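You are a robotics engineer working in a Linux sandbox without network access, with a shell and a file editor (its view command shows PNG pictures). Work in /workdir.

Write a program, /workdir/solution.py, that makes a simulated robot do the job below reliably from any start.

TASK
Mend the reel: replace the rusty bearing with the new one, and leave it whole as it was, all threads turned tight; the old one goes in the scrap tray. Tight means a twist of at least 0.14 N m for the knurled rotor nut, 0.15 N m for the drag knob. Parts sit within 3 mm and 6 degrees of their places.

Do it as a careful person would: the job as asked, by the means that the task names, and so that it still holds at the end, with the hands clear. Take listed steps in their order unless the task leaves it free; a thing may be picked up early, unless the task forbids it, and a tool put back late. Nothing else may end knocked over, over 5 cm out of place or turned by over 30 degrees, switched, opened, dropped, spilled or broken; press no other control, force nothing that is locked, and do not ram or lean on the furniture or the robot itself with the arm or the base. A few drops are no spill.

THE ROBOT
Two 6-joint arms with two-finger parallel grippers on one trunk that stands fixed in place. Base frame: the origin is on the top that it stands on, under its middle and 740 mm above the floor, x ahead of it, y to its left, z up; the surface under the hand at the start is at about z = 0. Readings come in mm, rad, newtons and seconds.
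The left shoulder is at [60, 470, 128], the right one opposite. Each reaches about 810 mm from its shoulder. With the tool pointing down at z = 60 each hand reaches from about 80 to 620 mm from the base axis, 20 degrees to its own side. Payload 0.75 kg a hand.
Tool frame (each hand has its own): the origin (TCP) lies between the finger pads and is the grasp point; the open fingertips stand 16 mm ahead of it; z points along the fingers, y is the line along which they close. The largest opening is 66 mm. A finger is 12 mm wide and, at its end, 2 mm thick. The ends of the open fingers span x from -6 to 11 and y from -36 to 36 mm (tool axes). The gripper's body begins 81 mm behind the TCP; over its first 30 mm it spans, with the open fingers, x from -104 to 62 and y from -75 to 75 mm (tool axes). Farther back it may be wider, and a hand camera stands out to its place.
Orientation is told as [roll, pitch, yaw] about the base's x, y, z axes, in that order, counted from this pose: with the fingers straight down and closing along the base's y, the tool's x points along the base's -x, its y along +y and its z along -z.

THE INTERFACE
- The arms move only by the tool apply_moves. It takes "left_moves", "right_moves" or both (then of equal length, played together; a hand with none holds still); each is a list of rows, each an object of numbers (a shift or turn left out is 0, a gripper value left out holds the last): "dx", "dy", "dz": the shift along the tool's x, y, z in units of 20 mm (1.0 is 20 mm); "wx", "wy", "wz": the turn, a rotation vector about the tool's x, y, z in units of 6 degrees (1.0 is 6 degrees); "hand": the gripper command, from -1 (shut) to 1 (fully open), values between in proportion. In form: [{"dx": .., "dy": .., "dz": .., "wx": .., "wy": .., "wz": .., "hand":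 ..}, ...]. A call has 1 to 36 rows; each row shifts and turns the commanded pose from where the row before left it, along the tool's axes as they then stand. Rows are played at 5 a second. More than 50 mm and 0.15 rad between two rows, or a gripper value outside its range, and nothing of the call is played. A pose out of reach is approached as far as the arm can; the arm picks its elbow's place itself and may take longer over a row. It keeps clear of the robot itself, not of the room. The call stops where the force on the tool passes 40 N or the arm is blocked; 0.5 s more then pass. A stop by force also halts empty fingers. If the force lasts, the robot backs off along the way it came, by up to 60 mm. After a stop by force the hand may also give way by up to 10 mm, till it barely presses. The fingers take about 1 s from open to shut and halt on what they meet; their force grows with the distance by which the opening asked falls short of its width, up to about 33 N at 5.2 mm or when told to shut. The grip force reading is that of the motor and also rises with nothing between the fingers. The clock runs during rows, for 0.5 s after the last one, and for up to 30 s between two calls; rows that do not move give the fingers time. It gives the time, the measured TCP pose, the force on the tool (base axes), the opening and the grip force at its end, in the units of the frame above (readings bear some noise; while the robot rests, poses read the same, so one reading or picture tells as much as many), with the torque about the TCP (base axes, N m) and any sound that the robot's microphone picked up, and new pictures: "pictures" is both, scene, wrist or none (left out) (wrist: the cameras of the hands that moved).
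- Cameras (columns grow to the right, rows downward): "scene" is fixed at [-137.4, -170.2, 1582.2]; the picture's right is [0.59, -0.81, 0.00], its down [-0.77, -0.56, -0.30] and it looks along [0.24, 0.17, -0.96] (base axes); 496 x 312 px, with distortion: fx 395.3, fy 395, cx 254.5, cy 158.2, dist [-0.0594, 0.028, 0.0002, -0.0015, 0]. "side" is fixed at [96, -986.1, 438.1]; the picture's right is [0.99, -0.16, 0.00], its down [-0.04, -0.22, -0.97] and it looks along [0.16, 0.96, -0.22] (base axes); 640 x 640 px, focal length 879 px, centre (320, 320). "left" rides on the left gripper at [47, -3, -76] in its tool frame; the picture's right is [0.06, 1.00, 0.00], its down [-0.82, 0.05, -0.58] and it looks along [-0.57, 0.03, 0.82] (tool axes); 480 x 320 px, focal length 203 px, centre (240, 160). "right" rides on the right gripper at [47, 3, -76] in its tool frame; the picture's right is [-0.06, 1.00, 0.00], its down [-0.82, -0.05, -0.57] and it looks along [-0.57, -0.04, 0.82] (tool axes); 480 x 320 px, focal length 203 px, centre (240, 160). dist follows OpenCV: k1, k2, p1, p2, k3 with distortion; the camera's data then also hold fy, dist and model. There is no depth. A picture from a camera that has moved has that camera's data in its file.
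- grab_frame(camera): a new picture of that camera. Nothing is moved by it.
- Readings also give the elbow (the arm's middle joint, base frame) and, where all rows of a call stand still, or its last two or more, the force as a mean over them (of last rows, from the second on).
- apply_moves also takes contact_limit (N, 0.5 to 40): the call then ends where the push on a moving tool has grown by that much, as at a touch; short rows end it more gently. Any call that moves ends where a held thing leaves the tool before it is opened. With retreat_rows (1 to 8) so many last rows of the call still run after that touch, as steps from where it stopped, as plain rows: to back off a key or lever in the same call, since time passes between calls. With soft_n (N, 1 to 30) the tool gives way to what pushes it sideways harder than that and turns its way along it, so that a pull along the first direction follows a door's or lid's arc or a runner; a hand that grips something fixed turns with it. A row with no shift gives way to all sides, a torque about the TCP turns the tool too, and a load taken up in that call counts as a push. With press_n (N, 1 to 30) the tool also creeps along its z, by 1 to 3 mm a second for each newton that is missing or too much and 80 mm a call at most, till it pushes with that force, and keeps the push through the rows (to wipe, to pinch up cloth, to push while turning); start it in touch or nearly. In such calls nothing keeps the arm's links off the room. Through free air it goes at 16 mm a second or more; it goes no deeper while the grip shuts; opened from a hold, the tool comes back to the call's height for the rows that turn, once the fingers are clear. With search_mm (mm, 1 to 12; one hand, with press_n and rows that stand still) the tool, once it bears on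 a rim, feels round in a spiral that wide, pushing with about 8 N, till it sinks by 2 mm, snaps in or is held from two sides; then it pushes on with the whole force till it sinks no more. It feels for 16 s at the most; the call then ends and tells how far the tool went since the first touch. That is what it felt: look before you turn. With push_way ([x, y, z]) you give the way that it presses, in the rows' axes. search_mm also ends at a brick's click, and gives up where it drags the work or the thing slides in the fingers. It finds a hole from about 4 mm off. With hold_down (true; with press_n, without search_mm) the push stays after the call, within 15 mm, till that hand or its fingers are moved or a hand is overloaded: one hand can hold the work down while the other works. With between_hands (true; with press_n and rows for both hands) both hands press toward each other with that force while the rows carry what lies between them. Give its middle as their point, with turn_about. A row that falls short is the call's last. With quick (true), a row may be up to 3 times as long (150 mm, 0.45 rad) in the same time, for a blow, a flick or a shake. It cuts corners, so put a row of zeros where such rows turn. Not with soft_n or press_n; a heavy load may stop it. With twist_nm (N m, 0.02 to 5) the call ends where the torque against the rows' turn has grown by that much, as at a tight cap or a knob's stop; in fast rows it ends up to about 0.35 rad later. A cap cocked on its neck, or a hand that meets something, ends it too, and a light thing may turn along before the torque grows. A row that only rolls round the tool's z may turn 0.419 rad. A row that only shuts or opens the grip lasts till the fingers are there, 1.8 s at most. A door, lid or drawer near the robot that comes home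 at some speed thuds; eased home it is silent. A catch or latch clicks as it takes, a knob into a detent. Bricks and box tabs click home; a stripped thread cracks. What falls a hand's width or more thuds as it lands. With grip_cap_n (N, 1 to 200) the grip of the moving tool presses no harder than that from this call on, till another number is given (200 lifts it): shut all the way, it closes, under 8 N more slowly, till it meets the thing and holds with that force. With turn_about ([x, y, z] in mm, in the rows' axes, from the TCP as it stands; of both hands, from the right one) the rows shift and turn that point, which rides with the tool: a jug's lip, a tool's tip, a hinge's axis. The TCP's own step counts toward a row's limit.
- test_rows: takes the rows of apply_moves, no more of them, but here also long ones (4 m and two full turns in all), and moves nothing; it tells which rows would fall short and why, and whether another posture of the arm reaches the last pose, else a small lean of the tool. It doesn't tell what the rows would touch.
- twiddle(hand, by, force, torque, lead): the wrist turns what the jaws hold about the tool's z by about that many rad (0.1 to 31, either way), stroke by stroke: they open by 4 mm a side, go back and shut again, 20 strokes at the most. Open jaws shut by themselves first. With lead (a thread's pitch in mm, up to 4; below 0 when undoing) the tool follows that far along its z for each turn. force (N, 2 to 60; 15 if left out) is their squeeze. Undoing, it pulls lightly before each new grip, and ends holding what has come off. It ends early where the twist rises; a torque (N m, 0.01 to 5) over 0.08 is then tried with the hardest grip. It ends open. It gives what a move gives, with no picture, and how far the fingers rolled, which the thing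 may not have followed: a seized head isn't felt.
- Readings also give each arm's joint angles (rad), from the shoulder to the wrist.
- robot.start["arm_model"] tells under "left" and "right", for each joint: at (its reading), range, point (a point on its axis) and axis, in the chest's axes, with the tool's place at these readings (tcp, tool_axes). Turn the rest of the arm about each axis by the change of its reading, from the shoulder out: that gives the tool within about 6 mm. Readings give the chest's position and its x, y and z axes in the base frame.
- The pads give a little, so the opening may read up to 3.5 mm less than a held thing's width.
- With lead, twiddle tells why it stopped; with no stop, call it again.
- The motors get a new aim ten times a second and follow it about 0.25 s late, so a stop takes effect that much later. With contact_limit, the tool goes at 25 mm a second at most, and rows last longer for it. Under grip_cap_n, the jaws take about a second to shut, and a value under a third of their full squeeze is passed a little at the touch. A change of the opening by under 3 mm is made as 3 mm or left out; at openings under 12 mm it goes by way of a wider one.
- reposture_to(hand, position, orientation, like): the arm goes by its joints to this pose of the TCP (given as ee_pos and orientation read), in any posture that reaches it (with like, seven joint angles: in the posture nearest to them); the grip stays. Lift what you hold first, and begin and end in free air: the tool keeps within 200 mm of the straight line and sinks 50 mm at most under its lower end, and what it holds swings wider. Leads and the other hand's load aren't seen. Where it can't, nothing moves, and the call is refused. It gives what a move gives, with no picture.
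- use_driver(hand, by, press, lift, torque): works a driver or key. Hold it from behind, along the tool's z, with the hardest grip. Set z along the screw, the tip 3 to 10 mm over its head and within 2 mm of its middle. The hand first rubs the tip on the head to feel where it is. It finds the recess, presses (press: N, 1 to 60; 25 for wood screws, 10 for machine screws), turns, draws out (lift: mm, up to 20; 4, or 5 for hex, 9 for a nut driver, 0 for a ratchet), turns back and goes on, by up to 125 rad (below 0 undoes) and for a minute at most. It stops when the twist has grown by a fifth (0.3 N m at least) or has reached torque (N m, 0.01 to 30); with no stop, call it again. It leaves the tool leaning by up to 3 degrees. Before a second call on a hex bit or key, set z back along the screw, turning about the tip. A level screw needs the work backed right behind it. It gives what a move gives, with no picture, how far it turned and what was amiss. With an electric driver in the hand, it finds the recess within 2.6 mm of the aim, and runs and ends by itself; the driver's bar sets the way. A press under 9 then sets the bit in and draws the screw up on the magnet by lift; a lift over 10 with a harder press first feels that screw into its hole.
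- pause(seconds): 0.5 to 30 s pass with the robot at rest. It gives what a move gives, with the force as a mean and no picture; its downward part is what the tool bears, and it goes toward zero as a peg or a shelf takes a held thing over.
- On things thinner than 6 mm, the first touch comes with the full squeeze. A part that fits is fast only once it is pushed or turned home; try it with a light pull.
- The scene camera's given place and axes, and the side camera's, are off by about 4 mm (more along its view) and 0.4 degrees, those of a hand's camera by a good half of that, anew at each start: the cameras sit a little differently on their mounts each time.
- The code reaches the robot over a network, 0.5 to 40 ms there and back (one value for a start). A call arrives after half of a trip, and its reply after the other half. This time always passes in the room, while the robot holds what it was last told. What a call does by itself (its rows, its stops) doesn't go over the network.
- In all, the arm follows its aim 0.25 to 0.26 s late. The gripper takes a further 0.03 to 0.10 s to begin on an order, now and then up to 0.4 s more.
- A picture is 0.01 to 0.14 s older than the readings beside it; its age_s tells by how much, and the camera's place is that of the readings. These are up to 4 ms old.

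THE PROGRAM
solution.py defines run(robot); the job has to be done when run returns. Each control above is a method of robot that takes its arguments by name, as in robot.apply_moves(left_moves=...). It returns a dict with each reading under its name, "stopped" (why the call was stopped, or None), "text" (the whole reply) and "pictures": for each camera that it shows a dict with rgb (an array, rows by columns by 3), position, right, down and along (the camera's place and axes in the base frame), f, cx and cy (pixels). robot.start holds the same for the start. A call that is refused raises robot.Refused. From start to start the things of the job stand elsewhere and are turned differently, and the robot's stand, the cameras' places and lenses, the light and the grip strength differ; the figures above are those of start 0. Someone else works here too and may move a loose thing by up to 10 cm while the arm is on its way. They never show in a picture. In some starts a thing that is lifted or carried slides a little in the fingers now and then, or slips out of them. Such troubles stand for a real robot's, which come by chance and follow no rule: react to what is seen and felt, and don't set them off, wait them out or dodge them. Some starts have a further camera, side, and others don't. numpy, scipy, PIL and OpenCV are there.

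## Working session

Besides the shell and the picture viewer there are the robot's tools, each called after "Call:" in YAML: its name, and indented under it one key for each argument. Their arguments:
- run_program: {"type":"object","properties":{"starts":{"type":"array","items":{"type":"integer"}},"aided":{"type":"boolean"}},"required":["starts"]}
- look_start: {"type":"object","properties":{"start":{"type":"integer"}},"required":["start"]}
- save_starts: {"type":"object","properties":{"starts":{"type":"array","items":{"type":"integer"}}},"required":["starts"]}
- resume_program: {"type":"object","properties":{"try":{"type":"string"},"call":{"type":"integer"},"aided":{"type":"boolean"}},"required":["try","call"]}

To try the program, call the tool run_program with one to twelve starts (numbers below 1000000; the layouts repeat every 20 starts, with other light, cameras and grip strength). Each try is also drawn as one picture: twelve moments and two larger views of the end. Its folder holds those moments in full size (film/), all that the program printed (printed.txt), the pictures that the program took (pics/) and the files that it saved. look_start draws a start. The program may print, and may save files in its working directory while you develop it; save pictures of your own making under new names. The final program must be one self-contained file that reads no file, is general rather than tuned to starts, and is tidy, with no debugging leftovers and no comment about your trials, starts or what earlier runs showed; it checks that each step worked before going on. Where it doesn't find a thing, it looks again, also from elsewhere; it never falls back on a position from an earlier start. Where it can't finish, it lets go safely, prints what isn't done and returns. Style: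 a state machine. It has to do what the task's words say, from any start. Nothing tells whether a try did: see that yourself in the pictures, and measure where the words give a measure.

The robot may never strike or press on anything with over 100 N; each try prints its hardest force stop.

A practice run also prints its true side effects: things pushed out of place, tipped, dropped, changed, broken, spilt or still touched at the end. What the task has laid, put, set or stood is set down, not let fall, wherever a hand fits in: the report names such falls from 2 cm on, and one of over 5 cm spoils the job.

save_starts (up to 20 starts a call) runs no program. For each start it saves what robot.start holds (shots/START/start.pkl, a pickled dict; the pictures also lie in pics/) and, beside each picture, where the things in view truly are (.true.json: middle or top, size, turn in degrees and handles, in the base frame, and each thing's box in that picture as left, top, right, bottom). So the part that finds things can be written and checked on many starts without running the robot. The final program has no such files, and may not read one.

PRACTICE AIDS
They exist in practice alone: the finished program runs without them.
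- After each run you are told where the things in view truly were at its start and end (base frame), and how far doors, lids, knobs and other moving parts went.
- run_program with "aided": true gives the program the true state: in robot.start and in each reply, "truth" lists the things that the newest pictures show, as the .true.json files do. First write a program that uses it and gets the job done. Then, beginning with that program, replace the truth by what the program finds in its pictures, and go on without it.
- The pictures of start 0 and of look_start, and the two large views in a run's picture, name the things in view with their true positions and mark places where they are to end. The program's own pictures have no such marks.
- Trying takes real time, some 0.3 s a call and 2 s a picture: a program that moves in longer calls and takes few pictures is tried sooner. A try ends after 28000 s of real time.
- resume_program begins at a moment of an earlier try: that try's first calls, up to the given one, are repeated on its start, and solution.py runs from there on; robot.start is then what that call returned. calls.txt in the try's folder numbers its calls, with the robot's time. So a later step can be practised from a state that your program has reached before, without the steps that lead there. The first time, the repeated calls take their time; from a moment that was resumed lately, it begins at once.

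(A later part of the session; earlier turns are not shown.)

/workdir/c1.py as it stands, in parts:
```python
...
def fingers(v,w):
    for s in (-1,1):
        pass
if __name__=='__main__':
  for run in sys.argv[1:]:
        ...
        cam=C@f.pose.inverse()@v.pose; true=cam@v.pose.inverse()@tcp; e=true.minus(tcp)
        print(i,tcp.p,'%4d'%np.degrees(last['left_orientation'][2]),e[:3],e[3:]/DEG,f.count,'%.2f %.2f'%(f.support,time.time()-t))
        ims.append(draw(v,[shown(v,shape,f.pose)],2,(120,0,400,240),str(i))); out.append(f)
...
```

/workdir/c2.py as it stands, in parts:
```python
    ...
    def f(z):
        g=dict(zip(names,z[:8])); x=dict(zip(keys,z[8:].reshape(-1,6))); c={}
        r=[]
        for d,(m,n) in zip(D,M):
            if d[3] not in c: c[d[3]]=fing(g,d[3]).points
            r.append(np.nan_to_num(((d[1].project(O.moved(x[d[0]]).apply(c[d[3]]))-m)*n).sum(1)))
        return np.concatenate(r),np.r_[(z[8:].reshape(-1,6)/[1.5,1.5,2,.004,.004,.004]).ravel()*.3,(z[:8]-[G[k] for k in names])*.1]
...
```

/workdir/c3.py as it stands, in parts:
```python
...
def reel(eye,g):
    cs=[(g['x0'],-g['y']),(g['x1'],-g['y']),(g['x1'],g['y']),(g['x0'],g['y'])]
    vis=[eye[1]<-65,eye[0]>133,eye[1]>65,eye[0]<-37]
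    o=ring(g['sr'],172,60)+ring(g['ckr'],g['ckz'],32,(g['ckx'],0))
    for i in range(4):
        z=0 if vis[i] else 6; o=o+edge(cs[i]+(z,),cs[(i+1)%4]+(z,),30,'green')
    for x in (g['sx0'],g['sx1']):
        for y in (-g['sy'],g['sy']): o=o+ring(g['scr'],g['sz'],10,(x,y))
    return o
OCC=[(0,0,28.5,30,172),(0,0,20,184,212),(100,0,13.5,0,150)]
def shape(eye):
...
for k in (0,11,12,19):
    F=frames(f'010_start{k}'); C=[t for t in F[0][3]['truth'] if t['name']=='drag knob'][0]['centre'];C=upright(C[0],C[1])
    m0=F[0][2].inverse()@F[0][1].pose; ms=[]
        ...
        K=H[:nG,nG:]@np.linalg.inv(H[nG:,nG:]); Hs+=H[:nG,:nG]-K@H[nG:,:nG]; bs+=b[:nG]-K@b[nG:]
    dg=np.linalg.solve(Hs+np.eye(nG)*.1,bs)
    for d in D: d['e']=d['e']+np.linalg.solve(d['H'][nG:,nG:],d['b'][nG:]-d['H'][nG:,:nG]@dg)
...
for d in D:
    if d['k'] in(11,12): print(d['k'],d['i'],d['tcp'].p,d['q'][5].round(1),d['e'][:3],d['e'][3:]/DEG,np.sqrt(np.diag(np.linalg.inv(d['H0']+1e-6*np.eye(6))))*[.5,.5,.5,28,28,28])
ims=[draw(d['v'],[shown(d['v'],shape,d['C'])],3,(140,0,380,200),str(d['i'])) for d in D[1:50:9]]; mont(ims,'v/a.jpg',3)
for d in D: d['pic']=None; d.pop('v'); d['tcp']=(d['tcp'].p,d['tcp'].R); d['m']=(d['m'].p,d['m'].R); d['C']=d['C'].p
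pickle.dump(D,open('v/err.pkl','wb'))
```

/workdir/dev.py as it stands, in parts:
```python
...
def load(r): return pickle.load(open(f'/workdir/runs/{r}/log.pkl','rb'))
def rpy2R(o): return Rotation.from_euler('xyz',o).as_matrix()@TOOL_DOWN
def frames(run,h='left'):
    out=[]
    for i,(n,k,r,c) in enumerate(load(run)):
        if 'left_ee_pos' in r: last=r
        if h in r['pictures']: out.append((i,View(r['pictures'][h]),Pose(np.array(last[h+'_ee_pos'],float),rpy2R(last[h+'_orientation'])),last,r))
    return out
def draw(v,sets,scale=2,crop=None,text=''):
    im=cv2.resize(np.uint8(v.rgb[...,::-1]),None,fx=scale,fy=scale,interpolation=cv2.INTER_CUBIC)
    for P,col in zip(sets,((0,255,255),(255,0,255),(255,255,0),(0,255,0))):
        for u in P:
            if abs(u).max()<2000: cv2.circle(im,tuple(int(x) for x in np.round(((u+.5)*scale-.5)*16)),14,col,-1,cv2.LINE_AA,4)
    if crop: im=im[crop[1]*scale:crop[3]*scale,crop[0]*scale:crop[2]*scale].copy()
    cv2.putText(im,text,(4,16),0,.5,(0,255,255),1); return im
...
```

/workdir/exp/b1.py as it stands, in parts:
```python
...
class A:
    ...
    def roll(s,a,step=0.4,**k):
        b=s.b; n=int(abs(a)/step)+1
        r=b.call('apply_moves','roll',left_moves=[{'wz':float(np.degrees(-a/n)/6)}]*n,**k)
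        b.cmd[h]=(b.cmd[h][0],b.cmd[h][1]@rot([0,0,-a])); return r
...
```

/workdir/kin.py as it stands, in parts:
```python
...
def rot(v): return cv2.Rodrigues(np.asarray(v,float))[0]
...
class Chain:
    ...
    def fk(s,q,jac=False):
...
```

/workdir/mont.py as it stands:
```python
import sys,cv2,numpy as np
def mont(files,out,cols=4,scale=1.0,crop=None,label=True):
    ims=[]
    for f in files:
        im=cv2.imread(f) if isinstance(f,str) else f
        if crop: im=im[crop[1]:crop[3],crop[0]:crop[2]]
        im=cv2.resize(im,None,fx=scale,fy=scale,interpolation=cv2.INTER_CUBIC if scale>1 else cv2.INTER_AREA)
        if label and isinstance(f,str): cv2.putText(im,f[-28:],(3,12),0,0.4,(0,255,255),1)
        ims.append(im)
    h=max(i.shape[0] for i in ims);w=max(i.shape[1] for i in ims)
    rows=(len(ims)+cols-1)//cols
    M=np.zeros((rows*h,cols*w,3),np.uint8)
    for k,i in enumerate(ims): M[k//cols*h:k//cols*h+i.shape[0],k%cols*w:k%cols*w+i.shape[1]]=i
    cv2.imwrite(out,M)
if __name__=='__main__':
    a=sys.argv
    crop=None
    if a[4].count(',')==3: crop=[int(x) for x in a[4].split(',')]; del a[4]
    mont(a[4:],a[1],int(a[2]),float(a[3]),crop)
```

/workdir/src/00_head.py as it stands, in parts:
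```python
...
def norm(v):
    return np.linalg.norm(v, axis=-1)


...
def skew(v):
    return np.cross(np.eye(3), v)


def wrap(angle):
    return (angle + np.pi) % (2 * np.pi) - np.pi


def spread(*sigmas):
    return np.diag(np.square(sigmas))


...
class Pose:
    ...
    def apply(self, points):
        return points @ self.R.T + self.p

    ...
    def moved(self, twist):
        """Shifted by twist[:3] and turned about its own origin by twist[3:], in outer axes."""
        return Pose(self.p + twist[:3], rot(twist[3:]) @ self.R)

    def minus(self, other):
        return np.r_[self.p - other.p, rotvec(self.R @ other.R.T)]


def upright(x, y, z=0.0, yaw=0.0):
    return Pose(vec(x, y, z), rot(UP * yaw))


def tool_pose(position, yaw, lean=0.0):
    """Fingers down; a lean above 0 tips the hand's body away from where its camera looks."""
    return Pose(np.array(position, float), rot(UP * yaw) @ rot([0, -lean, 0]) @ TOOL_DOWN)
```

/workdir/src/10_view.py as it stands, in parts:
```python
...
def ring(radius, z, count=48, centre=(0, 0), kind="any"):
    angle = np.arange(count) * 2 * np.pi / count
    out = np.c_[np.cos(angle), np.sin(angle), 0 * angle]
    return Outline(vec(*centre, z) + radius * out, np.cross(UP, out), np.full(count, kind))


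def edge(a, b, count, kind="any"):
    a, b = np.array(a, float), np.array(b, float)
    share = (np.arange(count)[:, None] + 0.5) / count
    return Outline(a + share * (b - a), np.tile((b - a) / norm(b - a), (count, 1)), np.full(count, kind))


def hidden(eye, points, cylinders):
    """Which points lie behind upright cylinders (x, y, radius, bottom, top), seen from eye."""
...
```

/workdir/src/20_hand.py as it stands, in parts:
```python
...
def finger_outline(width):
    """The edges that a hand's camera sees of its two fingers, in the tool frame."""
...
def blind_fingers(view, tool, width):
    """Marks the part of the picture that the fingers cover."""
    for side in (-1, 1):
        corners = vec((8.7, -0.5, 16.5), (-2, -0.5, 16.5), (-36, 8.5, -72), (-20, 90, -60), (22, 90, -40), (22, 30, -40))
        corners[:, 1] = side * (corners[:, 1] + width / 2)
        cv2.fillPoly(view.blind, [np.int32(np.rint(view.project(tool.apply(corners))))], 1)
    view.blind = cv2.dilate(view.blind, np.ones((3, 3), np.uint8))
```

```bash
cd /workdir; cat > c4.py <<'E'
from dev import *
from kin import Chain
D=pickle.load(open('v/err.pkl','rb'))
G={'x0': -39.31, 'x1': 131.12, 'y': 65.01, 'ckx': 100.7, 'ckz': 149.18, 'ckr': 13.96, 'sr': 29.29, 'sx0': -26.82, 'sx1': 118.71, 'sy': 52.57, 'sz': 6.69, 'scr': 6.98, 'kr': 20.0, 'kz': 197.0}
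nG=len(G); K=(0,11,12,19); CH={k:Chain(load(f'010_start{k}')[0][2],'left') for k in K}
def basis(d,model):
    p,R=d['tcp']; _,_,Jm=CH[d['k']].fk(d['q'],True); I=np.eye(6); B=[];S=[]
    Rt=np.kron(np.eye(2),R)
    B.append(Rt);S+=[.4,.3,.5,.004,.004,.004]
    if 'j' in model: B.append(Jm);S+=[.05]*6
    if 'c' in model: B.append(I);S+=[4,4,4,.05,.05,.05]
    if 'p' in model: B.append(I[:,:3]);S+=[4,4,4]
    if 'r' in model: B.append(np.r_[np.zeros((3,6)),Jm[3:]]);S+=[.05]*6
    if 'w' in model: B.append(np.kron(np.eye(2),rot([0,0,d['q'][0]])));S+=[4,4,4,.05,.05,.05]
    if 't' in model: B.append(Rt[:,3:]);S+=[.05]*3
    if 'g' in model: B.append(Jm[:,1:3]*Jm[2,1:3]/400);S+=[.02]*2
    if 'l' in model:
        for x in (p-d['C']-[0,0,250])/200: B.append(I*x);S+=[2,2,2,.01,.01,.01]
    return np.hstack(B),np.array(S)
def solve(model,show=False,noise=(.25,.25,.25,.0015,.0015,.0015)):
    n=len(basis(D[0],model)[1]); N=nG+4*n+6*len(D); H=np.zeros((N,N));b=np.zeros(N);c=0; pri=np.r_[[3]*nG,np.tile(basis(D[0],model)[1],4),np.tile(noise,len(D))]
    As=[]
    for i,d in enumerate(D):
        A=np.zeros((nG+6,N));A[:nG,:nG]=np.eye(nG);j=nG+K.index(d['k'])*n;A[nG:,j:j+n]=basis(d,model)[0];j=nG+4*n+6*i;A[nG:,j:j+6]=np.eye(6)
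        Hi=d['H'].copy();Hi[nG:,nG:]=d['H0'];Hi/=.5**2; z0=np.r_[np.zeros(nG),d['e']]; H+=A.T@Hi@A;b+=A.T@Hi@z0;c+=z0@Hi@z0;As.append(A)
    Hs=H*pri*pri[:,None]+np.eye(N);x=np.linalg.solve(Hs,b*pri)*pri
    print(model,'chi2 %.0f evid %.0f'%(c-b@x,c-b@x+np.linalg.slogdet(Hs)[1]),x[nG+4*n:].reshape(-1,6).std(0)*[1,1,1,57,57,57])
    if show:
        print({k:round(float(G[k]+v),2) for k,v in zip(G,x)})
        for j,k in enumerate(K): print(k,x[nG+j*n:nG+j*n+n]*np.where(basis(D[0],model)[1]<.1,57.3,1))
        for d,A in zip(D,As):
            if d['k']==show: e=(A@x)[nG:]; print(d['i'],d['tcp'][0],e[:3],e[3:]/DEG)
for m in ('c','w','j','jp','jg','jpg','rp','rpg','cl','wl','jc','jcl','jpl','rpl','tp','tpl','twl','tw','tj'): solve(m)
solve('jpg',11)
E
time python c4.py
```

```text
c chi2 4715 evid 5986 [0.45 0.58 0.33 0.23 0.15 0.23]
w chi2 7676 evid 8946 [0.53 0.72 0.36 0.4  0.23 0.26]
j chi2 2304 evid 3614 [0.31 0.38 0.36 0.08 0.08 0.1 ]
jp chi2 1603 evid 2967 [0.23 0.32 0.3  0.08 0.07 0.06]
jg chi2 2239 evid 3582 [0.31 0.38 0.35 0.08 0.08 0.1 ]
jpg chi2 1524 evid 2919 [0.23 0.31 0.28 0.07 0.06 0.06]
rp chi2 2243 evid 3524 [0.36 0.4  0.31 0.11 0.1  0.08]
rpg chi2 2084 evid 3413 [0.37 0.36 0.31 0.09 0.09 0.08]
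cl chi2 1075 evid 2621 [0.22 0.25 0.14 0.07 0.08 0.05]
wl chi2 1237 evid 2783 [0.21 0.26 0.15 0.1  0.08 0.05]
jc chi2 1535 evid 2958 [0.22 0.31 0.3  0.08 0.07 0.05]
jcl chi2 777 evid 2422 [0.15 0.23 0.14 0.04 0.04 0.04]
jpl chi2 791 evid 2395 [0.15 0.23 0.15 0.04 0.04 0.04]
rpl chi2 862 evid 2416 [0.19 0.23 0.14 0.05 0.04 0.05]
tp chi2 19966 evid 21202 [0.86 0.62 0.54 0.51 0.5  0.41]
tpl chi2 8337 evid 9852 [0.25 0.25 0.22 0.36 0.38 0.08]
twl chi2 1227 evid 2816 [0.21 0.26 0.15 0.1  0.07 0.05]
tw chi2 7578 evid 8892 [0.53 0.71 0.36 0.39 0.23 0.25]
tj chi2 2298 evid 3652 [0.31 0.38 0.36 0.08 0.08 0.1 ]
jpg chi2 1524 evid 2919 [0.23 0.31 0.28 0.07 0.06 0.06]
{'x0': -39.15, 'x1': 130.81, 'y': 64.75, 'ckx': 100.47, 'ckz': 148.78, 'ckr': 13.92, 'sr': 29.18, 'sx0': -26.72, 'sx1': 118.35, 'sy': 52.35, 'sz': 6.9, 'scr': 6.96, 'kr': 20.0, 'kz': 197.0}
0 [ 0.59  0.05 -0.14  0.12  0.1   0.02 -0.54  0.26  0.79  2.14 -1.1  -1.74 -0.63  4.45  4.93  0.19  0.32]
11 [ 0.4   0.01 -0.11  0.11  0.25 -0.03 -0.93  0.86  0.47  2.48  0.56  4.41  2.32  4.95  5.81  0.5   0.68]
12 [ 0.57 -0.04 -0.13  0.01  0.16 -0.02 -0.12  0.53 -0.03  0.37  0.15  3.76 -0.96  2.1   2.27  0.3   0.45]
19 [ 0.53 -0.02 -0.11  0.09 -0.01 -0.   -0.21  0.89  0.01  1.71  0.8   0.18  3.5   5.95  4.48  0.44 -0.09]
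0 [252.4 143.1 363. ] [0.71 5.05 3.46] [-0.29  2.45  4.17]
2 [300.4 102.4 303.1] [0.24 5.37 3.75] [-0.66  2.59  4.38]
4 [300.9  99.2 288.9] [0.9  5.12 3.47] [-0.78  2.43  4.52]
6 [300.6  99.2 287.9] [0.39 5.34 3.66] [-0.67  2.64  4.56]
8 [299.6 100.8 287.2] [0.67 5.41 3.41] [-0.42  2.55  4.64]
10 [300.8  99.9 293.3] [1.22 5.53 3.51] [-0.38  2.43  4.54]
12 [300.3 100.8 288.6] [1.27 5.19 3.28] [-0.5   2.17  4.57]
14 [300.5 100.4 243.9] [1.07 4.98 3.32] [-0.65  2.26  5.01]
16 [299.8  99.9 243. ] [0.87 5.05 2.89] [-0.44  2.55  4.96]
18 [299.5 100.1 245.3] [0.11 4.99 3.49] [-0.59  2.72  4.94]
20 [299.9 100.5 246.2] [0.29 4.69 3.35] [-0.79  2.78  4.9 ]
22 [300.6  98.9 247.1] [0.52 4.57 3.4 ] [-0.97  2.66  4.86]
25 [220.7 100.8 319.9] [0.33 5.41 3.8 ] [-0.22  2.74  4.5 ]
27 [220.2 100.1 249.8] [-0.23  5.28  3.7 ] [-0.37  2.89  5.03]
30 [193.8 205.6 301.3] [-1.41  4.26  3.66] [-0.    2.88  4.94]
32 [165.7 234.6 202.8] [-2.41  4.2   4.52] [0.2  3.14 5.58]
34 [166.  235.7 121.3] [-2.81  5.64  3.42] [0.1  2.89 6.19]
37 [272.  248.2 301.9] [-0.85  3.23  3.94] [-0.53  2.67  4.82]
39 [265.6 287.5 121.9] [-1.66  5.06  2.73] [-0.72  2.49  6.3 ]
41 [267.6 286.7  61.7] [-1.34  5.06  2.75] [-0.59  2.42  6.76]
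44 [358.6 206.4 300.6] [0.36 4.37 3.69] [-0.81  2.35  4.67]
46 [205.8  44.7 292.2] [1.   5.6  3.92] [-0.18  2.6   4.44]
48 [205.5  44.5 292.9] [0.88 5.54 3.9 ] [-0.21  2.61  4.44]
50 [205.   44.2 292.7] [0.86 5.61 3.93] [-0.16  2.65  4.52]
real	0m2.691s
user	0m4.917s
sys	0m0.327s
```

```bash
cd /workdir
cat > t0.py <<'E'
from dev import *
ims=[]
for run,idx in (('007_start0',(75,80,106,111,137,142)),('008_start0',(94,99,104,144,149,152)),('009_start0',range(200))):
    F=frames(run)
    if run[2]=='9': print([(f[0],f[2].p) for f in F]); F=F[:4]
    for i,v,tcp,last,r in F:
        if i in idx: ims.append(draw(v,[],3,(160,30,320,200),f'{run} {i} z{tcp.p[2]}'))
mont(ims,'v/a.jpg',4)
E
python t0.py
```

```text
[(12, array([302.3,  97.9, 119.9])), (15, array([302.7,  97.5, 188.5])), (72, array([301.9,  97.4, 265.1])), (77, array([349.5, -37.6,  51.4])), (81, array([335.1, -13.6,  89.6])), (84, array([313.5,  14.7,  90.5])), (88, array([368.1,  64.1,  61.3])), (96, array([349.8,  40.4,  33.2])), (101, array([401.5,  75. ,  64.6])), (106, array([402.2,  74.1,  64.8])), (111, array([403.2,  74.6,  66.3])), (114, array([408.1,  71.2,  65.5])), (116, array([408.3,  71.6,  65.4])), (123, array([405.7,  68.9,  72.2])), (131, array([388.6,  61.2,  28.3])), (136, array([161.8,  98.1, 137.6]))]
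```

View /workdir/v/a.jpg

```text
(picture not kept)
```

```bash
cd /workdir; sed -i "s/^G=dict(x0=-37.*/G=dict(x0=-39,x1=131,y=65,ckx=100.5,ckz=149,ckr=13.9,sr=29.1,sx0=-26.7,sx1=118.5,sy=52.5,sz=7,scr=7,spz=170,pt=6)/; s/ring(g\['sr'\],172,60)/ring(g['sr'],g['spz'],60)/; s/z=0 if vis\[i\] else 6;/z=0 if vis[i] else g['pt'];/; s/(0,0,28.5,30,172)/(0,0,28.5,30,168)/; s/Hs+np.eye(nG)\*.1/Hs+np.diag([.1,.1,1e5]+[.1]*(nG-3))/; s/if d\['k'\] in(11,12)/if 0/" c3.py; echo "pickle.dump(G,open('v/G.pkl','wb'))" >> c3.py; python c3.py | tail -2
sed -i "s/^G={.*/G=pickle.load(open('v\/G.pkl','rb'))/; s/^for m in (.*/for m in ('jp','jpl'): solve(m)/" c4.py; python c4.py | head -22
```

```text
{'x0': -39.62, 'x1': 130.76, 'y': 65.0, 'ckx': 100.45, 'ckz': 147.78, 'ckr': 13.92, 'sr': 29.26, 'sx0': -27.05, 'sx1': 118.05, 'sy': 52.43, 'sz': 5.71, 'scr': 7.0, 'spz': 170.52, 'pt': 4.42} 0.1284111887170209
{'x0': -39.66, 'x1': 130.72, 'y': 65.0, 'ckx': 100.51, 'ckz': 147.5, 'ckr': 13.93, 'sr': 29.26, 'sx0': -27.07, 'sx1': 118.01, 'sy': 52.43, 'sz': 5.58, 'scr': 7.0, 'spz': 170.35, 'pt': 4.26} 0.12704433500378784
jp chi2 869 evid 2243 [0.2  0.27 0.17 0.05 0.05 0.06]
jpl chi2 689 evid 2299 [0.2  0.23 0.14 0.04 0.04 0.04]
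jpg chi2 840 evid 2244 [0.2  0.26 0.16 0.05 0.05 0.06]
{'x0': -39.08, 'x1': 129.6, 'y': 64.3, 'ckx': 99.77, 'ckz': 145.84, 'ckr': 13.83, 'sr': 29.02, 'sx0': -26.64, 'sx1': 117.08, 'sy': 51.9, 'sz': 5.7, 'scr': 6.94, 'spz': 168.49, 'pt': 4.55}
0 [ 0.31  0.08  0.04  0.12  0.02  0.01 -0.66 -0.48 -0.14  2.16 -0.48 -1.86  0.03  1.8  -3.06 -0.18 -0.61]
11 [ 0.22  0.06  0.04  0.11  0.17 -0.03 -0.99 -0.44 -0.17  2.51  1.13  4.34  4.02  1.28 -2.96 -0.1  -0.34]
12 [ 0.07  0.08  0.08  0.04  0.12 -0.02 -0.23 -0.23 -0.7   0.4   0.68  3.66 -0.23 -0.37 -4.56 -0.23 -0.22]
19 [ 0.04  0.04  0.04  0.1  -0.06  0.   -0.26  0.16 -0.77  1.72  1.23  0.14  4.17  3.86 -2.19 -0.02 -1.02]
0 [252.4 143.1 363. ] [ 0.47  5.66 -0.77] [-0.44  2.36  4.14]
2 [300.4 102.4 303.1] [ 0.33  5.4  -0.56] [-0.66  2.58  4.38]
4 [300.9  99.2 288.9] [ 0.92  5.19 -0.8 ] [-0.74  2.45  4.52]
6 [300.6  99.2 287.9] [ 0.54  5.33 -0.64] [-0.66  2.64  4.57]
8 [299.6 100.8 287.2] [ 0.78  5.25 -0.85] [-0.45  2.56  4.64]
10 [300.8  99.9 293.3] [ 1.19  5.37 -0.82] [-0.43  2.5   4.52]
12 [300.3 100.8 288.6] [ 1.16  5.12 -1.06] [-0.51  2.26  4.58]
14 [300.5 100.4 243.9] [ 0.96  4.81 -1.07] [-0.62  2.4   5.  ]
16 [299.8  99.9 243. ] [ 0.87  4.79 -1.33] [-0.48  2.62  4.93]
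18 [299.5 100.1 245.3] [ 0.25  4.74 -0.81] [-0.6   2.73  4.93]
20 [299.9 100.5 246.2] [ 0.49  4.62 -0.85] [-0.76  2.77  4.9 ]
22 [300.6  98.9 247.1] [ 0.58  4.64 -0.88] [-0.92  2.67  4.87]
25 [220.7 100.8 319.9] [ 0.73  5.76 -0.69] [-0.29  2.66  4.47]
27 [220.2 100.1 249.8] [ 0.37  5.3  -0.84] [-0.37  2.77  5.03]
```

```bash
cd /workdir; cat > t0.py <<'E'
from dev import *
from kin import Chain
for k in (0,7):
  s=pickle.load(open(f'shots/{k}/start.pkl','rb'))
  print([x for x in s if x not in('pictures','arm_model','text')], s['chest position'], s['chest axes'])
  for h in('left','right'):
    m=s['arm_model'][h]; c=Chain(s,h)
    print(h,np.array(m['range']).T if k==0 else '', list(m))
    R=np.eye(3);t=np.zeros(3)
    for a,p,d in zip(c.ax,c.pt,-c.at):
        print('  ',(R@a).round(3),(R@p+t).round(1)); r=rot(a*d); t=t+R@(p-r@p); R=R@r
    print(R@c.tcp+t,(R@c.R).round(2).tolist(), c.tcp-s[h+'_ee_pos'])
L=load('008_start0'); print(L[5][2]['text']); print(L[5][2].keys())
E
python t0.py
```

```text
['stopped', 't', 'left_ee_pos', 'left_orientation', 'left_ft_force', 'left_ft_torque', 'left_width', 'left_finger_force', 'left_joint angles', 'left_elbow', 'right_ee_pos', 'right_orientation', 'right_ft_force', 'right_ft_torque', 'right_width', 'right_finger_force', 'right_joint angles', 'right_elbow', 'chest position', 'chest axes'] [0.0, -0.0, 128.1] [[1.0, 0.0, 0.0], [0.0, 1.0, 0.0], [0.0, 0.0, 1.0]]
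left [[-3.05 -1.82  0.    0.03 -3.05 -1.83 -3.05]
 [ 3.05  1.22  0.    3.11  3.05  2.2   3.05]] ['at', 'range', 'point', 'axis', 'slides', 'tcp', 'tool_axes']
   [ 0.  0. -1.] [ 60. 470.  80.]
   [0. 1. 0.] [ 60. 470. 128.]
   [ 0.  1. -0.] [119.5 470.  428.1]
   [ 0. -0. -1.] [119.6 470.  628.1]
   [ 0.  1. -0.] [119.6 470.  728.1]
   [ 0. -0. -1.] [119.6 470.  832.8]
[119.53 470.   927.79] [[1.0, 0.0, -0.0], [-0.0, 1.0, 0.0], [0.0, -0.0, 1.0]] [ 0.   0.1 -0.2]
right [[-3.05 -1.82  0.    0.03 -3.05 -1.83 -3.05]
 [ 3.05  1.22  0.    3.11  3.05  2.2   3.05]] ['at', 'range', 'point', 'axis', 'slides', 'tcp', 'tool_axes']
   [0. 0. 1.] [  60. -470.   80.]
   [-0.  1.  0.] [  60. -470.  128.]
   [-0.  1.  0.] [ 119.6 -470.   428.1]
   [-0.  0.  1.] [ 119.5 -470.   628. ]
   [-0.  1. -0.] [ 119.5 -469.9  728. ]
   [-0.  0.  1.] [ 119.5 -470.   832.8]
[ 119.33 -469.99  927.83] [[1.0, -0.0, -0.0], [0.0, 1.0, 0.0], [0.0, -0.0, 1.0]] [ 0.  -0.1 -0.1]
['stopped', 't', 'left_ee_pos', 'left_orientation', 'left_ft_force', 'left_ft_torque', 'left_width', 'left_finger_force', 'left_joint angles', 'left_elbow', 'right_ee_pos', 'right_orientation', 'right_ft_force', 'right_ft_torque', 'right_width', 'right_finger_force', 'right_joint angles', 'right_elbow', 'chest position', 'chest axes'] [-0.0, 0.1, 127.9] [[1.0, 0.0, 0.0], [0.0, 1.0, 0.0], [0.0, 0.0, 1.0]]
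left  ['at', 'range', 'point', 'axis', 'slides', 'tcp', 'tool_axes']
   [ 0.  0. -1.] [ 60. 470.  80.]
   [0. 1. 0.] [ 60. 470. 128.]
   [0. 1. 0.] [119.6 470.  428. ]
   [ 0. -0. -1.] [119.5 470.  628. ]
   [ 0.  1. -0.] [119.5 470.  728. ]
   [ 0. -0. -1.] [119.5 470.  832.8]
[119.43 470.   927.79] [[1.0, 0.0, -0.0], [-0.0, 1.0, 0.0], [0.0, -0.0, 1.0]] [ 0.  -0.1  0.1]
right  ['at', 'range', 'point', 'axis', 'slides', 'tcp', 'tool_axes']
   [0. 0. 1.] [  60. -470.   80.]
   [0. 1. 0.] [  60. -470.  128.]
   [0. 1. 0.] [ 119.6 -470.   428.1]
   [0. 0. 1.] [ 119.7 -470.   628. ]
   [0. 1. 0.] [ 119.7 -470.   728. ]
   [ 0. -0.  1.] [ 119.8 -470.   832.7]
[ 119.68 -469.98  927.74] [[1.0, -0.0, -0.0], [0.0, 1.0, -0.0], [0.0, 0.0, 1.0]] [-0.1 -0.1  0. ]
t: 212.3
left_ee_pos: [301.8, 100.0, 157.2]
left_orientation: [-0.019, -0.026, 1.779]
left_ft_force: [0.0, 1.5, -16.9]
left_ft_torque: [-0.1, -0.17, -0.04]
left_width: 26.5
left_finger_force: 19.8
left_joint angles: [1.004, 0.309, 0.0, 1.391, -0.028, 1.459, 2.784]
left_elbow: [138.9, 345.1, 396.0]
right_ee_pos: [300.9, -469.5, 326.6]
right_orientation: [0.0, 0.005, -0.002]
right_ft_force: [-0.8, -0.3, -0.2]
right_ft_torque: [-0.01, 0.05, 0.01]
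right_width: 65.9
right_finger_force: 0.1
right_joint angles: [0.002, -0.335, 0.0, 1.583, 0.0, 1.901, 0.003]
right_elbow: [17.9, -469.9, 431.1]
left joints allow a turn about the tool's z of: [5.76, -0.175]
chest position: [0.0, -0.0, 128.1]
chest axes: [[1.0, 0.0, -0.0002], [0.0, 1.0, 0.0], [0.0002, 0.0, 1.0]]
dict_keys(['stopped', 'text', 't', 'left_ee_pos', 'left_orientation', 'left_ft_force', 'left_ft_torque', 'left_width', 'left_finger_force', 'left_joint angles', 'left_elbow', 'right_ee_pos', 'right_orientation', 'right_ft_force', 'right_ft_torque', 'right_width', 'right_finger_force', 'right_joint angles', 'right_elbow', "left joints allow a turn about the tool's z of", 'chest position', 'chest axes', 'truth', 'pictures'])
```

```bash
cd /workdir; cat > src/30_kin.py <<'E'


# ---------------------------------------------------------------- kinematics

class Linkage:
    """An arm's six joints: waist, shoulder, elbow, forearm roll, wrist pitch and wrist roll."""

    AXES = np.eye(3)[[2, 1, 1, 2, 1, 2]]

    def __init__(self, model, chest):
        used = [i for i, (low, high) in enumerate(model["range"]) if high > low]
        axes, points, angles = (np.array(model[key], float)[used] for key in ("axis", "point", "at"))
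        straight, places = Pose(np.array(chest, float)), []
        for axis, point, angle in zip(axes, points, angles):
            places.append(straight.apply(point))
            back = rot(-angle * axis / norm(axis))
            straight = straight @ Pose(point - back @ point, back)
        self.shoulder = places[1]
        self.upper = (places[2] - places[1]) * [1, 0, 1]
        self.fore = norm(places[4] - places[2])
        self.hand = norm(straight.apply(np.array(model["tcp"], float)) - places[4])
        self.low, self.high = np.array(model["range"], float)[used].T

    def forward(self, joints):
        """The tool's pose, and its twist for a turn of each joint."""
        pose, axes, points = Pose(self.shoulder), [], []
        links = (0 * UP, self.upper, 0 * UP, self.fore * UP, 0 * UP, self.hand * UP)
        for axis, angle, link in zip(self.AXES, joints, links):
            axes.append(pose.R @ axis)
            points.append(pose.p)
            turn = rot(axis * angle)
            pose = pose @ Pose(turn @ link, turn)
        return pose, np.c_[np.cross(axes, pose.p - points), axes].T

    def inverse(self, position, axes):
        """Joint angles (elbow up), elbow and wrist for tool poses; out of reach the arm is stretched."""
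        wrist = position - self.hand * axes[..., 2]
        x, y, z = np.moveaxis(wrist - self.shoulder, -1, 0)
        out, upper = np.hypot(x, y), norm(self.upper)
        far = np.clip(np.hypot(out, z), 10, upper + self.fore - 1e-6)
        waist = np.arctan2(y, x)
        rise = np.arctan2(out, z) - np.arccos((upper ** 2 + far ** 2 - self.fore ** 2) / (2 * upper * far))
        slope = rise + np.pi - np.arccos((upper ** 2 + self.fore ** 2 - far ** 2) / (2 * upper * self.fore))
        shoulder = rise - np.arctan2(self.upper[0], self.upper[2])
        forearm = Rotation.from_euler("ZY", np.stack([waist, slope], -1)).as_matrix()
        m = np.swapaxes(forearm, -1, -2) @ axes
        joints = np.stack([waist, shoulder, slope - shoulder, np.arctan2(m[..., 1, 2], m[..., 0, 2]),
                           np.arccos(np.clip(m[..., 2, 2], -1, 1)), np.arctan2(m[..., 2, 1], -m[..., 2, 0])], -1)
        return joints, wrist - self.fore * forearm[..., 2], wrist

    def joints(self, pose):
        return self.inverse(pose.p, pose.R)[0]
E
cat > t0.py <<'E'
from dev import *
s=pickle.load(open('shots/0/start.pkl','rb'))
for h in('left','right'):
    K=Linkage(s['arm_model'][h],s['chest position']); P=Pose(np.array(s[h+'_ee_pos']),rpy2R(s[h+'_orientation'])); q=K.joints(P); print(K.shoulder,K.upper,K.fore,K.hand,q,s[h+'_joint angles'],K.forward(q)[0].minus(P),K.inverse(P.p,P.R)[1:],s[h+'_elbow'])
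K=Linkage(s['arm_model']['left'],s['chest position'])
np.set_printoptions(precision=1)
for run in('010_start0','010_start11','010_start12','010_start19','007_start0','008_start0'):
    rows=[];qp=None
    for n,k,r,c in load(run):
        if 'left_ee_pos' not in r: continue
        P=Pose(np.array(r['left_ee_pos']),rpy2R(r['left_orientation'])); q=K.joints(P)
        if c and qp is not None and not r['stopped'] and abs(r['left_ft_force'][2])<8:
            Jm=K.forward(q)[1]; rows.append((wrap(K.joints(Pose(*c['left']))-q)*1e3,q-qp,-Jm[2]/400))
        qp=q
    lag,d,tau=map(np.array,zip(*rows)); print(run)
    for j in range(6):
        m=(abs(d[:,j])>.004)&(abs(d[:,j])<(.1 if run<'010' and j in(1,2) else 9)); sg=np.sign(d[m,j]); t=tau[m,j]-1
        if m.sum()<4: continue
        A=np.c_[sg*0+1,sg,t,sg*t] if j in(1,2) else np.c_[sg*0+1,sg]
        x=np.linalg.lstsq(A,lag[m,j],rcond=None)[0]; print('  ',j,m.sum(),x,'sd %.1f'%(lag[m,j]-A@x).std(),'t',t.mean().round(2))
E
python t0.py
```

```text
[ 60.  470.  128.1] [ 59.53  -0.   300.07] 300.0030833174886 199.71206900425275 [-1.04  0.2   0.84  0.    2.11 -1.04] [1.038, 0.201, 0.0, 0.84, 0.0, 2.114, 1.038] [ 0. -0. -0.  0.  0. -0.] (array([119.89, 368.19, 410.3 ]), array([251. , 145.3, 562.4])) [120.0, 368.2, 410.0]
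[  60.  -470.   128.1] [ 59.56   0.   300.05] 299.9742155467964 199.80370361815204 [-0.   -0.34  1.58  0.    1.9   0.  ] [0.0, -0.337, 0.0, 1.583, 0.002, 1.901, 0.002] [-0.  0.  0.  0.  0.  0.] (array([  17.01, -470.  ,  430.97]), array([ 301.4, -470. ,  526.4])) [16.8, -470.1, 431.0]
010_start0
   0 11 [0.5 2.4] sd 2.7 t -1.0
   1 19 [ -3.5  12.9 -41.9  29. ] sd 6.6 t -0.09
   2 23 [-22.8  27.1 -67.3  71.9] sd 4.8 t -0.28
   3 6 [ 1.9 -2. ] sd 2.7 t -1.0
   4 24 [0.8 3. ] sd 4.4 t -1.0
   5 22 [-1.5  3.7] sd 4.9 t -1.0
010_start11
   0 8 [-0.8  1.8] sd 1.6 t -1.0
   1 18 [ -1.7  14.2 -39.5  25. ] sd 13.0 t -0.1
   2 26 [ -47.2   54.2 -163.   170.4] sd 7.9 t -0.28
   3 11 [-0.1 -1.1] sd 3.4 t -1.0
   4 24 [1.2 6.2] sd 5.2 t -1.0
   5 20 [-1.1  4.5] sd 3.5 t -1.0
010_start12
   0 15 [-2.  2.] sd 6.0 t -1.0
   1 18 [ -2.3  20.2 -41.7  29.8] sd 5.8 t -0.25
   2 28 [  0.3   4.3  21.2 -14. ] sd 4.3 t -0.27
   4 27 [1.6 3.4] sd 4.5 t -1.0
   5 26 [-17.1  21.1] sd 47.3 t -1.0
010_start19
   0 16 [4.7 3.6] sd 6.9 t -1.0
   1 25 [-11.2  16.3 -40.4  25. ] sd 5.9 t -0.2
   2 28 [  1.8  -1.   17.1 -22.5] sd 5.1 t -0.27
   4 24 [0.6 4.4] sd 3.7 t -1.0
   5 27 [-7.6 16.8] sd 48.3 t -1.0
007_start0
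   0 12 [2.4 0.3] sd 2.6 t -1.0
   1 35 [  0.2   9.8 -52.7  29.6] sd 7.4 t 0.05
   2 44 [-5.8  7.2 -1.9 -0.5] sd 4.8 t -0.28
   3 23 [-0.3 -0.2] sd 2.2 t -1.01
   4 63 [2.4 3.4] sd 5.2 t -1.01
   5 64 [-15.4 250.4] sd 447.1 t -1.0
008_start0
   0 9 [ 1.2 -0.2] sd 1.5 t -1.0
   1 32 [-9.4 16.3 12.2 -7.9] sd 2.8 t 0.09
   2 47 [  3.1   2.1  34.5 -21.2] sd 4.2 t -0.26
   3 14 [ 1.5 -0.4] sd 5.6 t -1.01
   4 48 [2.6 2.7] sd 5.3 t -1.01
   5 58 [-105.4  374.7] sd 483.9 t -1.0
```

```bash
cd /workdir; df -h . | tail -1; cat > src/35_cal.py <<'E'


class Calibration:
    """A Kalman filter for what the readings do not tell: the true poses of a tool and of its camera.

    The state holds the camera's seat (6), the joints' offsets (6), the sag of shoulder and elbow (2),
    a shift of the whole arm (3) and a slow drift of that shift over the table (9).
    """

    STRAY = spread(0.3, 0.3, 0.3, 0.1 * DEG, 0.1 * DEG, 0.1 * DEG)

    def __init__(self, linkage, mount):
        self.linkage, self.mount = linkage, mount
        self.middle = vec(250, 0.25 * linkage.shoulder[1], 200)
        self.cov = spread(2, 2, 3, *[0.25 * DEG] * 3, *vec(1.2, 0.8, 0.8, 2.5, 1.5, 3, 0.5, 0.5) * DEG,
                          10, 10, 10, *[0.7] * 9)
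        self.state = np.zeros(len(self.cov))
        shift = self.effect(tool_pose(self.middle, 0))[:3]
        self.cov = np.linalg.inv(np.linalg.inv(self.cov) + shift.T @ np.linalg.inv(spread(7, 7, 4)) @ shift)

    def effect(self, read):
        """The tool's twist for a change of each state."""
        jacobian = self.linkage.forward(self.linkage.joints(read))[1]
        shift = np.eye(6, 3)
        return np.hstack([np.zeros((6, 6)), jacobian, jacobian[:, 1:3] * jacobian[2, 1:3] / 400, shift,
                          np.kron((read.p - self.middle) / 200, shift)])

    def tool(self, read):
        return read.moved(self.effect(read) @ self.state)

    def reading(self, tool):
        """The pose that is read when the tool truly stands at this one."""
        read = tool
        for _ in range(3):
            read = tool.moved(-self.effect(read) @ self.state)
        return read

    def camera(self, read):
        return self.tool(read) @ Pose(np.zeros(3)).moved(self.state[:6]) @ self.mount

    def sway(self, read, thing, held):
        """How a thing seems to move in the picture for a change of each state, and the scatter of that."""
        tool = self.tool(read)
        lever = np.eye(6)
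        lever[:3, 3:] = -skew(thing.p - tool.p)
        effect = self.effect(read) * (not held)
        effect[:, :6] = np.kron(np.eye(2), tool.R)
        return -lever @ effect, lever @ self.STRAY @ lever.T

    def doubt(self, read, thing, held=False):
        """The covariance of where a thing at a known pose seems to be."""
        sway, stray = self.sway(read, thing, held)
        return sway @ self.cov @ sway.T + 4 * stray

    def learn(self, read, view, found, thing=None):
        """Takes in a fit of a fixed thing whose pose is known, or else of the fingers."""
        relative = view.pose.inverse() @ found.pose
        before, prior = self.state, np.linalg.inv(self.cov)
        for _ in range(3):
            known = thing or self.tool(read)
            sway, stray = self.sway(read, known, thing is None)
            damping = np.linalg.inv(np.eye(6) + found.weight @ stray)
            pull = damping @ (found.weight @ (self.camera(read) @ relative).minus(known) + found.pull)
            self.cov = np.linalg.inv(prior + sway.T @ damping @ found.weight @ sway)
            self.state = self.state + self.cov @ (sway.T @ pull + prior @ (before - self.state))
E
cat > c5.py <<'E'
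from dev import *
def fixture(eye):
    cs=[(-39.1,-64.3),(129.6,-64.3),(129.6,64.3),(-39.1,64.3)]
    vis=[eye[1]<-65,eye[0]>130,eye[1]>65,eye[0]<-39]
    o=ring(13.8,147.3,32,(99.8,0))
    for i in range(4):
        z=1.5 if vis[i] else 6; o=o+edge(cs[i]+(z,),cs[(i+1)%4]+(z,),30,'green')
    for x in (-26.6,117.1):
        for y in (-51.9,51.9): o=o+ring(6.95,7.2,10,(x,y))
    return o
OCC=[(0,0,28.5,30,168),(0,0,20,184,212),(100,0,13.5,0,146)]
def shape(eye):
    o=fixture(eye)+ring(29,170,60); return o[~hidden(eye,o.points,OCC)]
def calib(k,show=False,n=99):
    F=frames(f'010_start{k}'); s=F[0][3]; C=[t for t in s['truth'] if t['name']=='drag knob'][0]['centre'];C=upright(C[0],C[1])
    cal=Calibration(Linkage(s['arm_model']['left'],s['chest position']),F[0][2].inverse()@F[0][1].pose)
    for i,v,read,last,r in F[:-3][:n]:
        w=last['left_width']; v.pose=cal.camera(read); T=cal.tool(read)
        f=fit(v,lambda e:finger_outline(w),T,cal.doubt(read,T,True),500,3); cal.learn(read,v,f)
        v.pose=cal.camera(read); blind_fingers(v,cal.tool(read),w)
        g=fit(v,shape,C,cal.doubt(read,C),3000,6); pre=cal.tool(read); cal.learn(read,v,g,C); e=cal.tool(read).minus(read); d=cal.tool(read).minus(pre)
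        if show: print(i,read.p,'%.2f %.2f'%(f.support,g.support),'err',e[:3],e[3:]/DEG,'step',d[:3],d[3:]/DEG)
    return cal
if __name__=='__main__':
    for k in (0,11): calib(k,True)
E
python c5.py
```

```text
/dev/vda        252G  1.7G   80G   3% /
0 [250.  147.1 362.7] 0.99 0.93 err [-2.08  0.1  -1.2 ] [-1.39  1.41 -2.28] step [-2.08  0.1  -1.2 ] [-1.39  1.41 -2.28]
2 [297.3 100.1 301.4] 1.00 0.92 err [-1.43  0.67 -0.91] [-1.59  1.47 -2.03] step [ 0.71  1.09 -0.  ] [-0.04  0.04 -0.01]
4 [299.9 100.3 289. ] 0.99 0.88 err [-1.48  0.4  -0.81] [-1.58  1.38 -1.98] step [ 0.05 -0.21  0.02] [ 0.06 -0.12 -0.04]
6 [300.2 100.7 290.8] 1.00 0.93 err [-1.48  0.4  -0.82] [-1.58  1.41 -1.95] step [-0.01 -0.02  0.02] [0.   0.03 0.05]
8 [299.9 100.2 290.9] 1.00 0.89 err [-1.5   0.37 -0.84] [-1.57  1.46 -1.93] step [-0.02 -0.02 -0.02] [0.02 0.05 0.03]
10 [300.   99.4 289.1] 1.00 0.89 err [-1.46  0.41 -0.88] [-1.55  1.46 -1.9 ] step [ 0.04  0.05 -0.06] [ 0.04 -0.    0.01]
12 [299.8  98.8 287.2] 1.00 0.94 err [-1.41  0.38 -0.94] [-1.54  1.48 -1.88] step [ 0.05 -0.02 -0.07] [0.01 0.01 0.01]
14 [299.8  99.9 244.2] 1.00 0.88 err [-1.52  0.08 -0.85] [-1.6   1.54 -1.52] step [ 0.03  0.02 -0.01] [ 0.01 -0.01 -0.  ]
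16 [299.8 100.4 244.1] 0.98 0.94 err [-1.55  0.19 -0.93] [-1.58  1.55 -1.53] step [-0.    0.11 -0.04] [-0.    0.01 -0.02]
18 [299.8 100.5 245.7] 0.98 0.90 err [-1.6   0.21 -0.93] [-1.6   1.54 -1.56] step [-0.06  0.01 -0.01] [-0.01 -0.01 -0.02]
20 [299.8 100.3 243.6] 0.98 0.87 err [-1.63  0.23 -0.94] [-1.61  1.54 -1.55] step [-0.03  0.02  0.01] [-0.01 -0.    0.  ]
22 [299.8  98.9 243.7] 0.95 0.86 err [-1.68  0.22 -0.95] [-1.58  1.53 -1.56] step [-0.06 -0.01 -0.02] [ 0.02 -0.01 -0.  ]
25 [218.9 101.  322.2] 1.00 0.90 err [-2.08  0.65 -1.21] [-1.24  1.64 -2.04] step [ 0.09  0.34 -0.13] [-0.    0.    0.02]
27 [219.2 100.7 251.3] 0.96 0.94 err [-2.43  0.39 -1.17] [-1.3   1.78 -1.47] step [ 0.03 -0.06  0.08] [-0.01 -0.   -0.  ]
29 [192.4 207.5 302.9] 1.00 0.86 err [-3.72 -0.37 -1.7 ] [-1.36  1.67 -1.71] step [-0.27 -0.09 -0.06] [0.01 0.01 0.01]
31 [164.  236.8 203.9] 0.99 0.81 err [-4.33 -0.33 -1.69] [-1.35  1.73 -1.02] step [0.01 0.23 0.13] [-0.06 -0.03 -0.  ]
33 [166.5 234.1 121.2] 0.99 0.72 err [-3.31  0.28 -1.37] [-1.32  1.62 -0.39] step [0.37 0.42 0.22] [-0.02  0.    0.01]
36 [272.4 247.7 300.3] 0.99 0.83 err [-2.92 -0.63 -1.49] [-1.84  1.17 -1.68] step [-0.04  0.23 -0.03] [0.01 0.01 0.01]
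38 [265.5 287.1 121.8] 1.00 0.75 err [-2.22 -0.66 -1.01] [-1.87  0.93 -0.37] step [-0.06 -0.02  0.17] [-0.01  0.    0.01]
40 [266.4 287.5  61.1] 1.00 0.79 err [-1.35 -0.88 -0.58] [-1.68  0.77  0.06] step [ 0.1  -0.86  0.13] [ 0.02  0.   -0.01]
43 [360.5 204.5 300.7] 1.00 0.96 err [-1.66 -0.2  -1.03] [-1.88  1.01 -1.83] step [0.03 0.08 0.05] [0.01 0.   0.  ]
45 [206.3  46.1 290.7] 1.00 0.92 err [-1.52  0.8  -0.97] [-1.11  1.77 -1.97] step [ 0.   -0.    0.04] [ 0. -0. -0.]
47 [206.3  45.4 290.9] 1.00 0.89 err [-1.57  0.84 -0.97] [-1.11  1.77 -1.98] step [-0.08  0.03 -0.01] [-0. -0.  0.]
49 [206.1  45.2 290.8] 1.00 0.88 err [-1.63  0.86 -0.97] [-1.11  1.77 -1.98] step [-0.05  0.02  0.  ] [-0.  0. -0.]
0 [252.4 143.1 363. ] 0.96 0.95 err [0.59 5.53 0.8 ] [-0.44  2.3   4.11] step [0.59 5.53 0.8 ] [-0.44  2.3   4.11]
2 [300.4 102.4 303.1] 0.99 0.93 err [0.25 5.42 1.1 ] [-0.69  2.46  4.38] step [-0.65 -0.25  0.37] [-0.01 -0.02 -0.09]
4 [300.9  99.2 288.9] 0.99 0.90 err [0.58 5.39 0.95] [-0.67  2.43  4.49] step [ 0.47 -0.03 -0.18] [ 0.07 -0.04 -0.01]
6 [300.6  99.2 287.9] 1.00 0.91 err [0.58 5.4  0.92] [-0.67  2.45  4.51] step [0.01 0.05 0.01] [0.01 0.02 0.  ]
8 [299.6 100.8 287.2] 0.99 0.88 err [0.61 5.36 0.89] [-0.62  2.43  4.56] step [ 0.03 -0.01 -0.12] [0.02 0.   0.03]
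10 [300.8  99.9 293.3] 1.00 0.91 err [0.77 5.34 0.77] [-0.65  2.5   4.54] step [ 0.16 -0.03 -0.03] [0.03 0.02 0.01]
12 [300.3 100.8 288.6] 1.00 0.85 err [0.81 5.32 0.73] [-0.63  2.45  4.58] step [ 0.07 -0.01 -0.1 ] [ 0.01 -0.01  0.01]
14 [300.5 100.4 243.9] 0.99 0.86 err [0.67 4.95 0.59] [-0.68  2.54  5.02] step [ 0.13 -0.11 -0.12] [0.   0.01 0.  ]
16 [299.8  99.9 243. ] 1.00 0.95 err [0.72 4.85 0.39] [-0.67  2.59  5.02] step [ 0.05 -0.08 -0.23] [ 0.01  0.02 -0.02]
18 [299.5 100.1 245.3] 0.99 0.89 err [0.64 4.81 0.41] [-0.67  2.59  5.  ] step [-0.07 -0.07  0.03] [-0.01 -0.   -0.01]
20 [299.9 100.5 246.2] 1.00 0.89 err [0.66 4.77 0.43] [-0.69  2.58  4.98] step [ 0.02 -0.05  0.05] [-0.01  0.   -0.01]
22 [300.6  98.9 247.1] 1.00 0.92 err [0.68 4.79 0.43] [-0.71  2.61  4.95] step [ 0.   -0.    0.02] [-0.01 -0.   -0.01]
25 [220.7 100.8 319.9] 1.00 0.91 err [0.9  5.83 0.76] [-0.22  2.52  4.41] step [-0.05  0.05  0.2 ] [-0.01 -0.    0.01]
27 [220.2 100.1 249.8] 0.99 0.94 err [0.54 5.25 0.65] [-0.28  2.66  5.07] step [0.02 0.12 0.06] [-0.01 -0.01 -0.  ]
30 [193.8 205.6 301.3] 1.00 0.84 err [-1.03  4.86  0.34] [-0.46  2.62  4.79] step [-0.07  0.12 -0.47] [0.02 0.01 0.01]
32 [165.7 234.6 202.8] 1.00 0.73 err [-1.65  4.09 -0.45] [-0.41  2.68  5.61] step [-0.32 -0.16 -0.31] [-0.02 -0.02 -0.01]
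34 [166.  235.7 121.3] 1.00 0.72 err [-1.08  3.62 -0.59] [-0.36  2.48  6.33] step [-0.17 -0.03  0.06] [-0.02 -0.01 -0.  ]
37 [272.  248.2 301.9] 0.98 0.87 err [-1.69  3.31  0.12] [-1.18  2.37  4.79] step [0.23 0.22 0.01] [0.02 0.02 0.01]
39 [265.6 287.5 121.9] 1.00 0.81 err [-1.57  1.91 -0.73] [-1.3   2.16  6.33] step [-0.39  0.26 -0.17] [0.01 0.   0.  ]
41 [267.6 286.7  61.7] 0.96 0.78 err [-0.92  1.4  -0.58] [-1.09  1.98  6.84] step [-0.17 -0.85  0.27] [ 0.01  0.01 -0.  ]
44 [358.6 206.4 300.6] 0.95 0.93 err [-0.71  3.82  0.23] [-1.31  2.26  4.66] step [0.05 0.02 0.02] [0.01 0.01 0.01]
46 [205.8  44.7 292.2] 0.99 0.90 err [2.17 6.03 0.96] [0.   2.51 4.47] step [-0.09  0.02  0.03] [-0. -0.  0.]
48 [205.5  44.5 292.9] 0.96 0.94 err [2.07 6.02 0.97] [-0.    2.5   4.46] step [-0.12 -0.01  0.01] [-0.   -0.01  0.  ]
50 [205.   44.2 292.7] 1.00 0.92 err [1.98 6.04 0.99] [0.01 2.51 4.46] step [-0.08  0.02  0.01] [ 0. -0.  0.]
```

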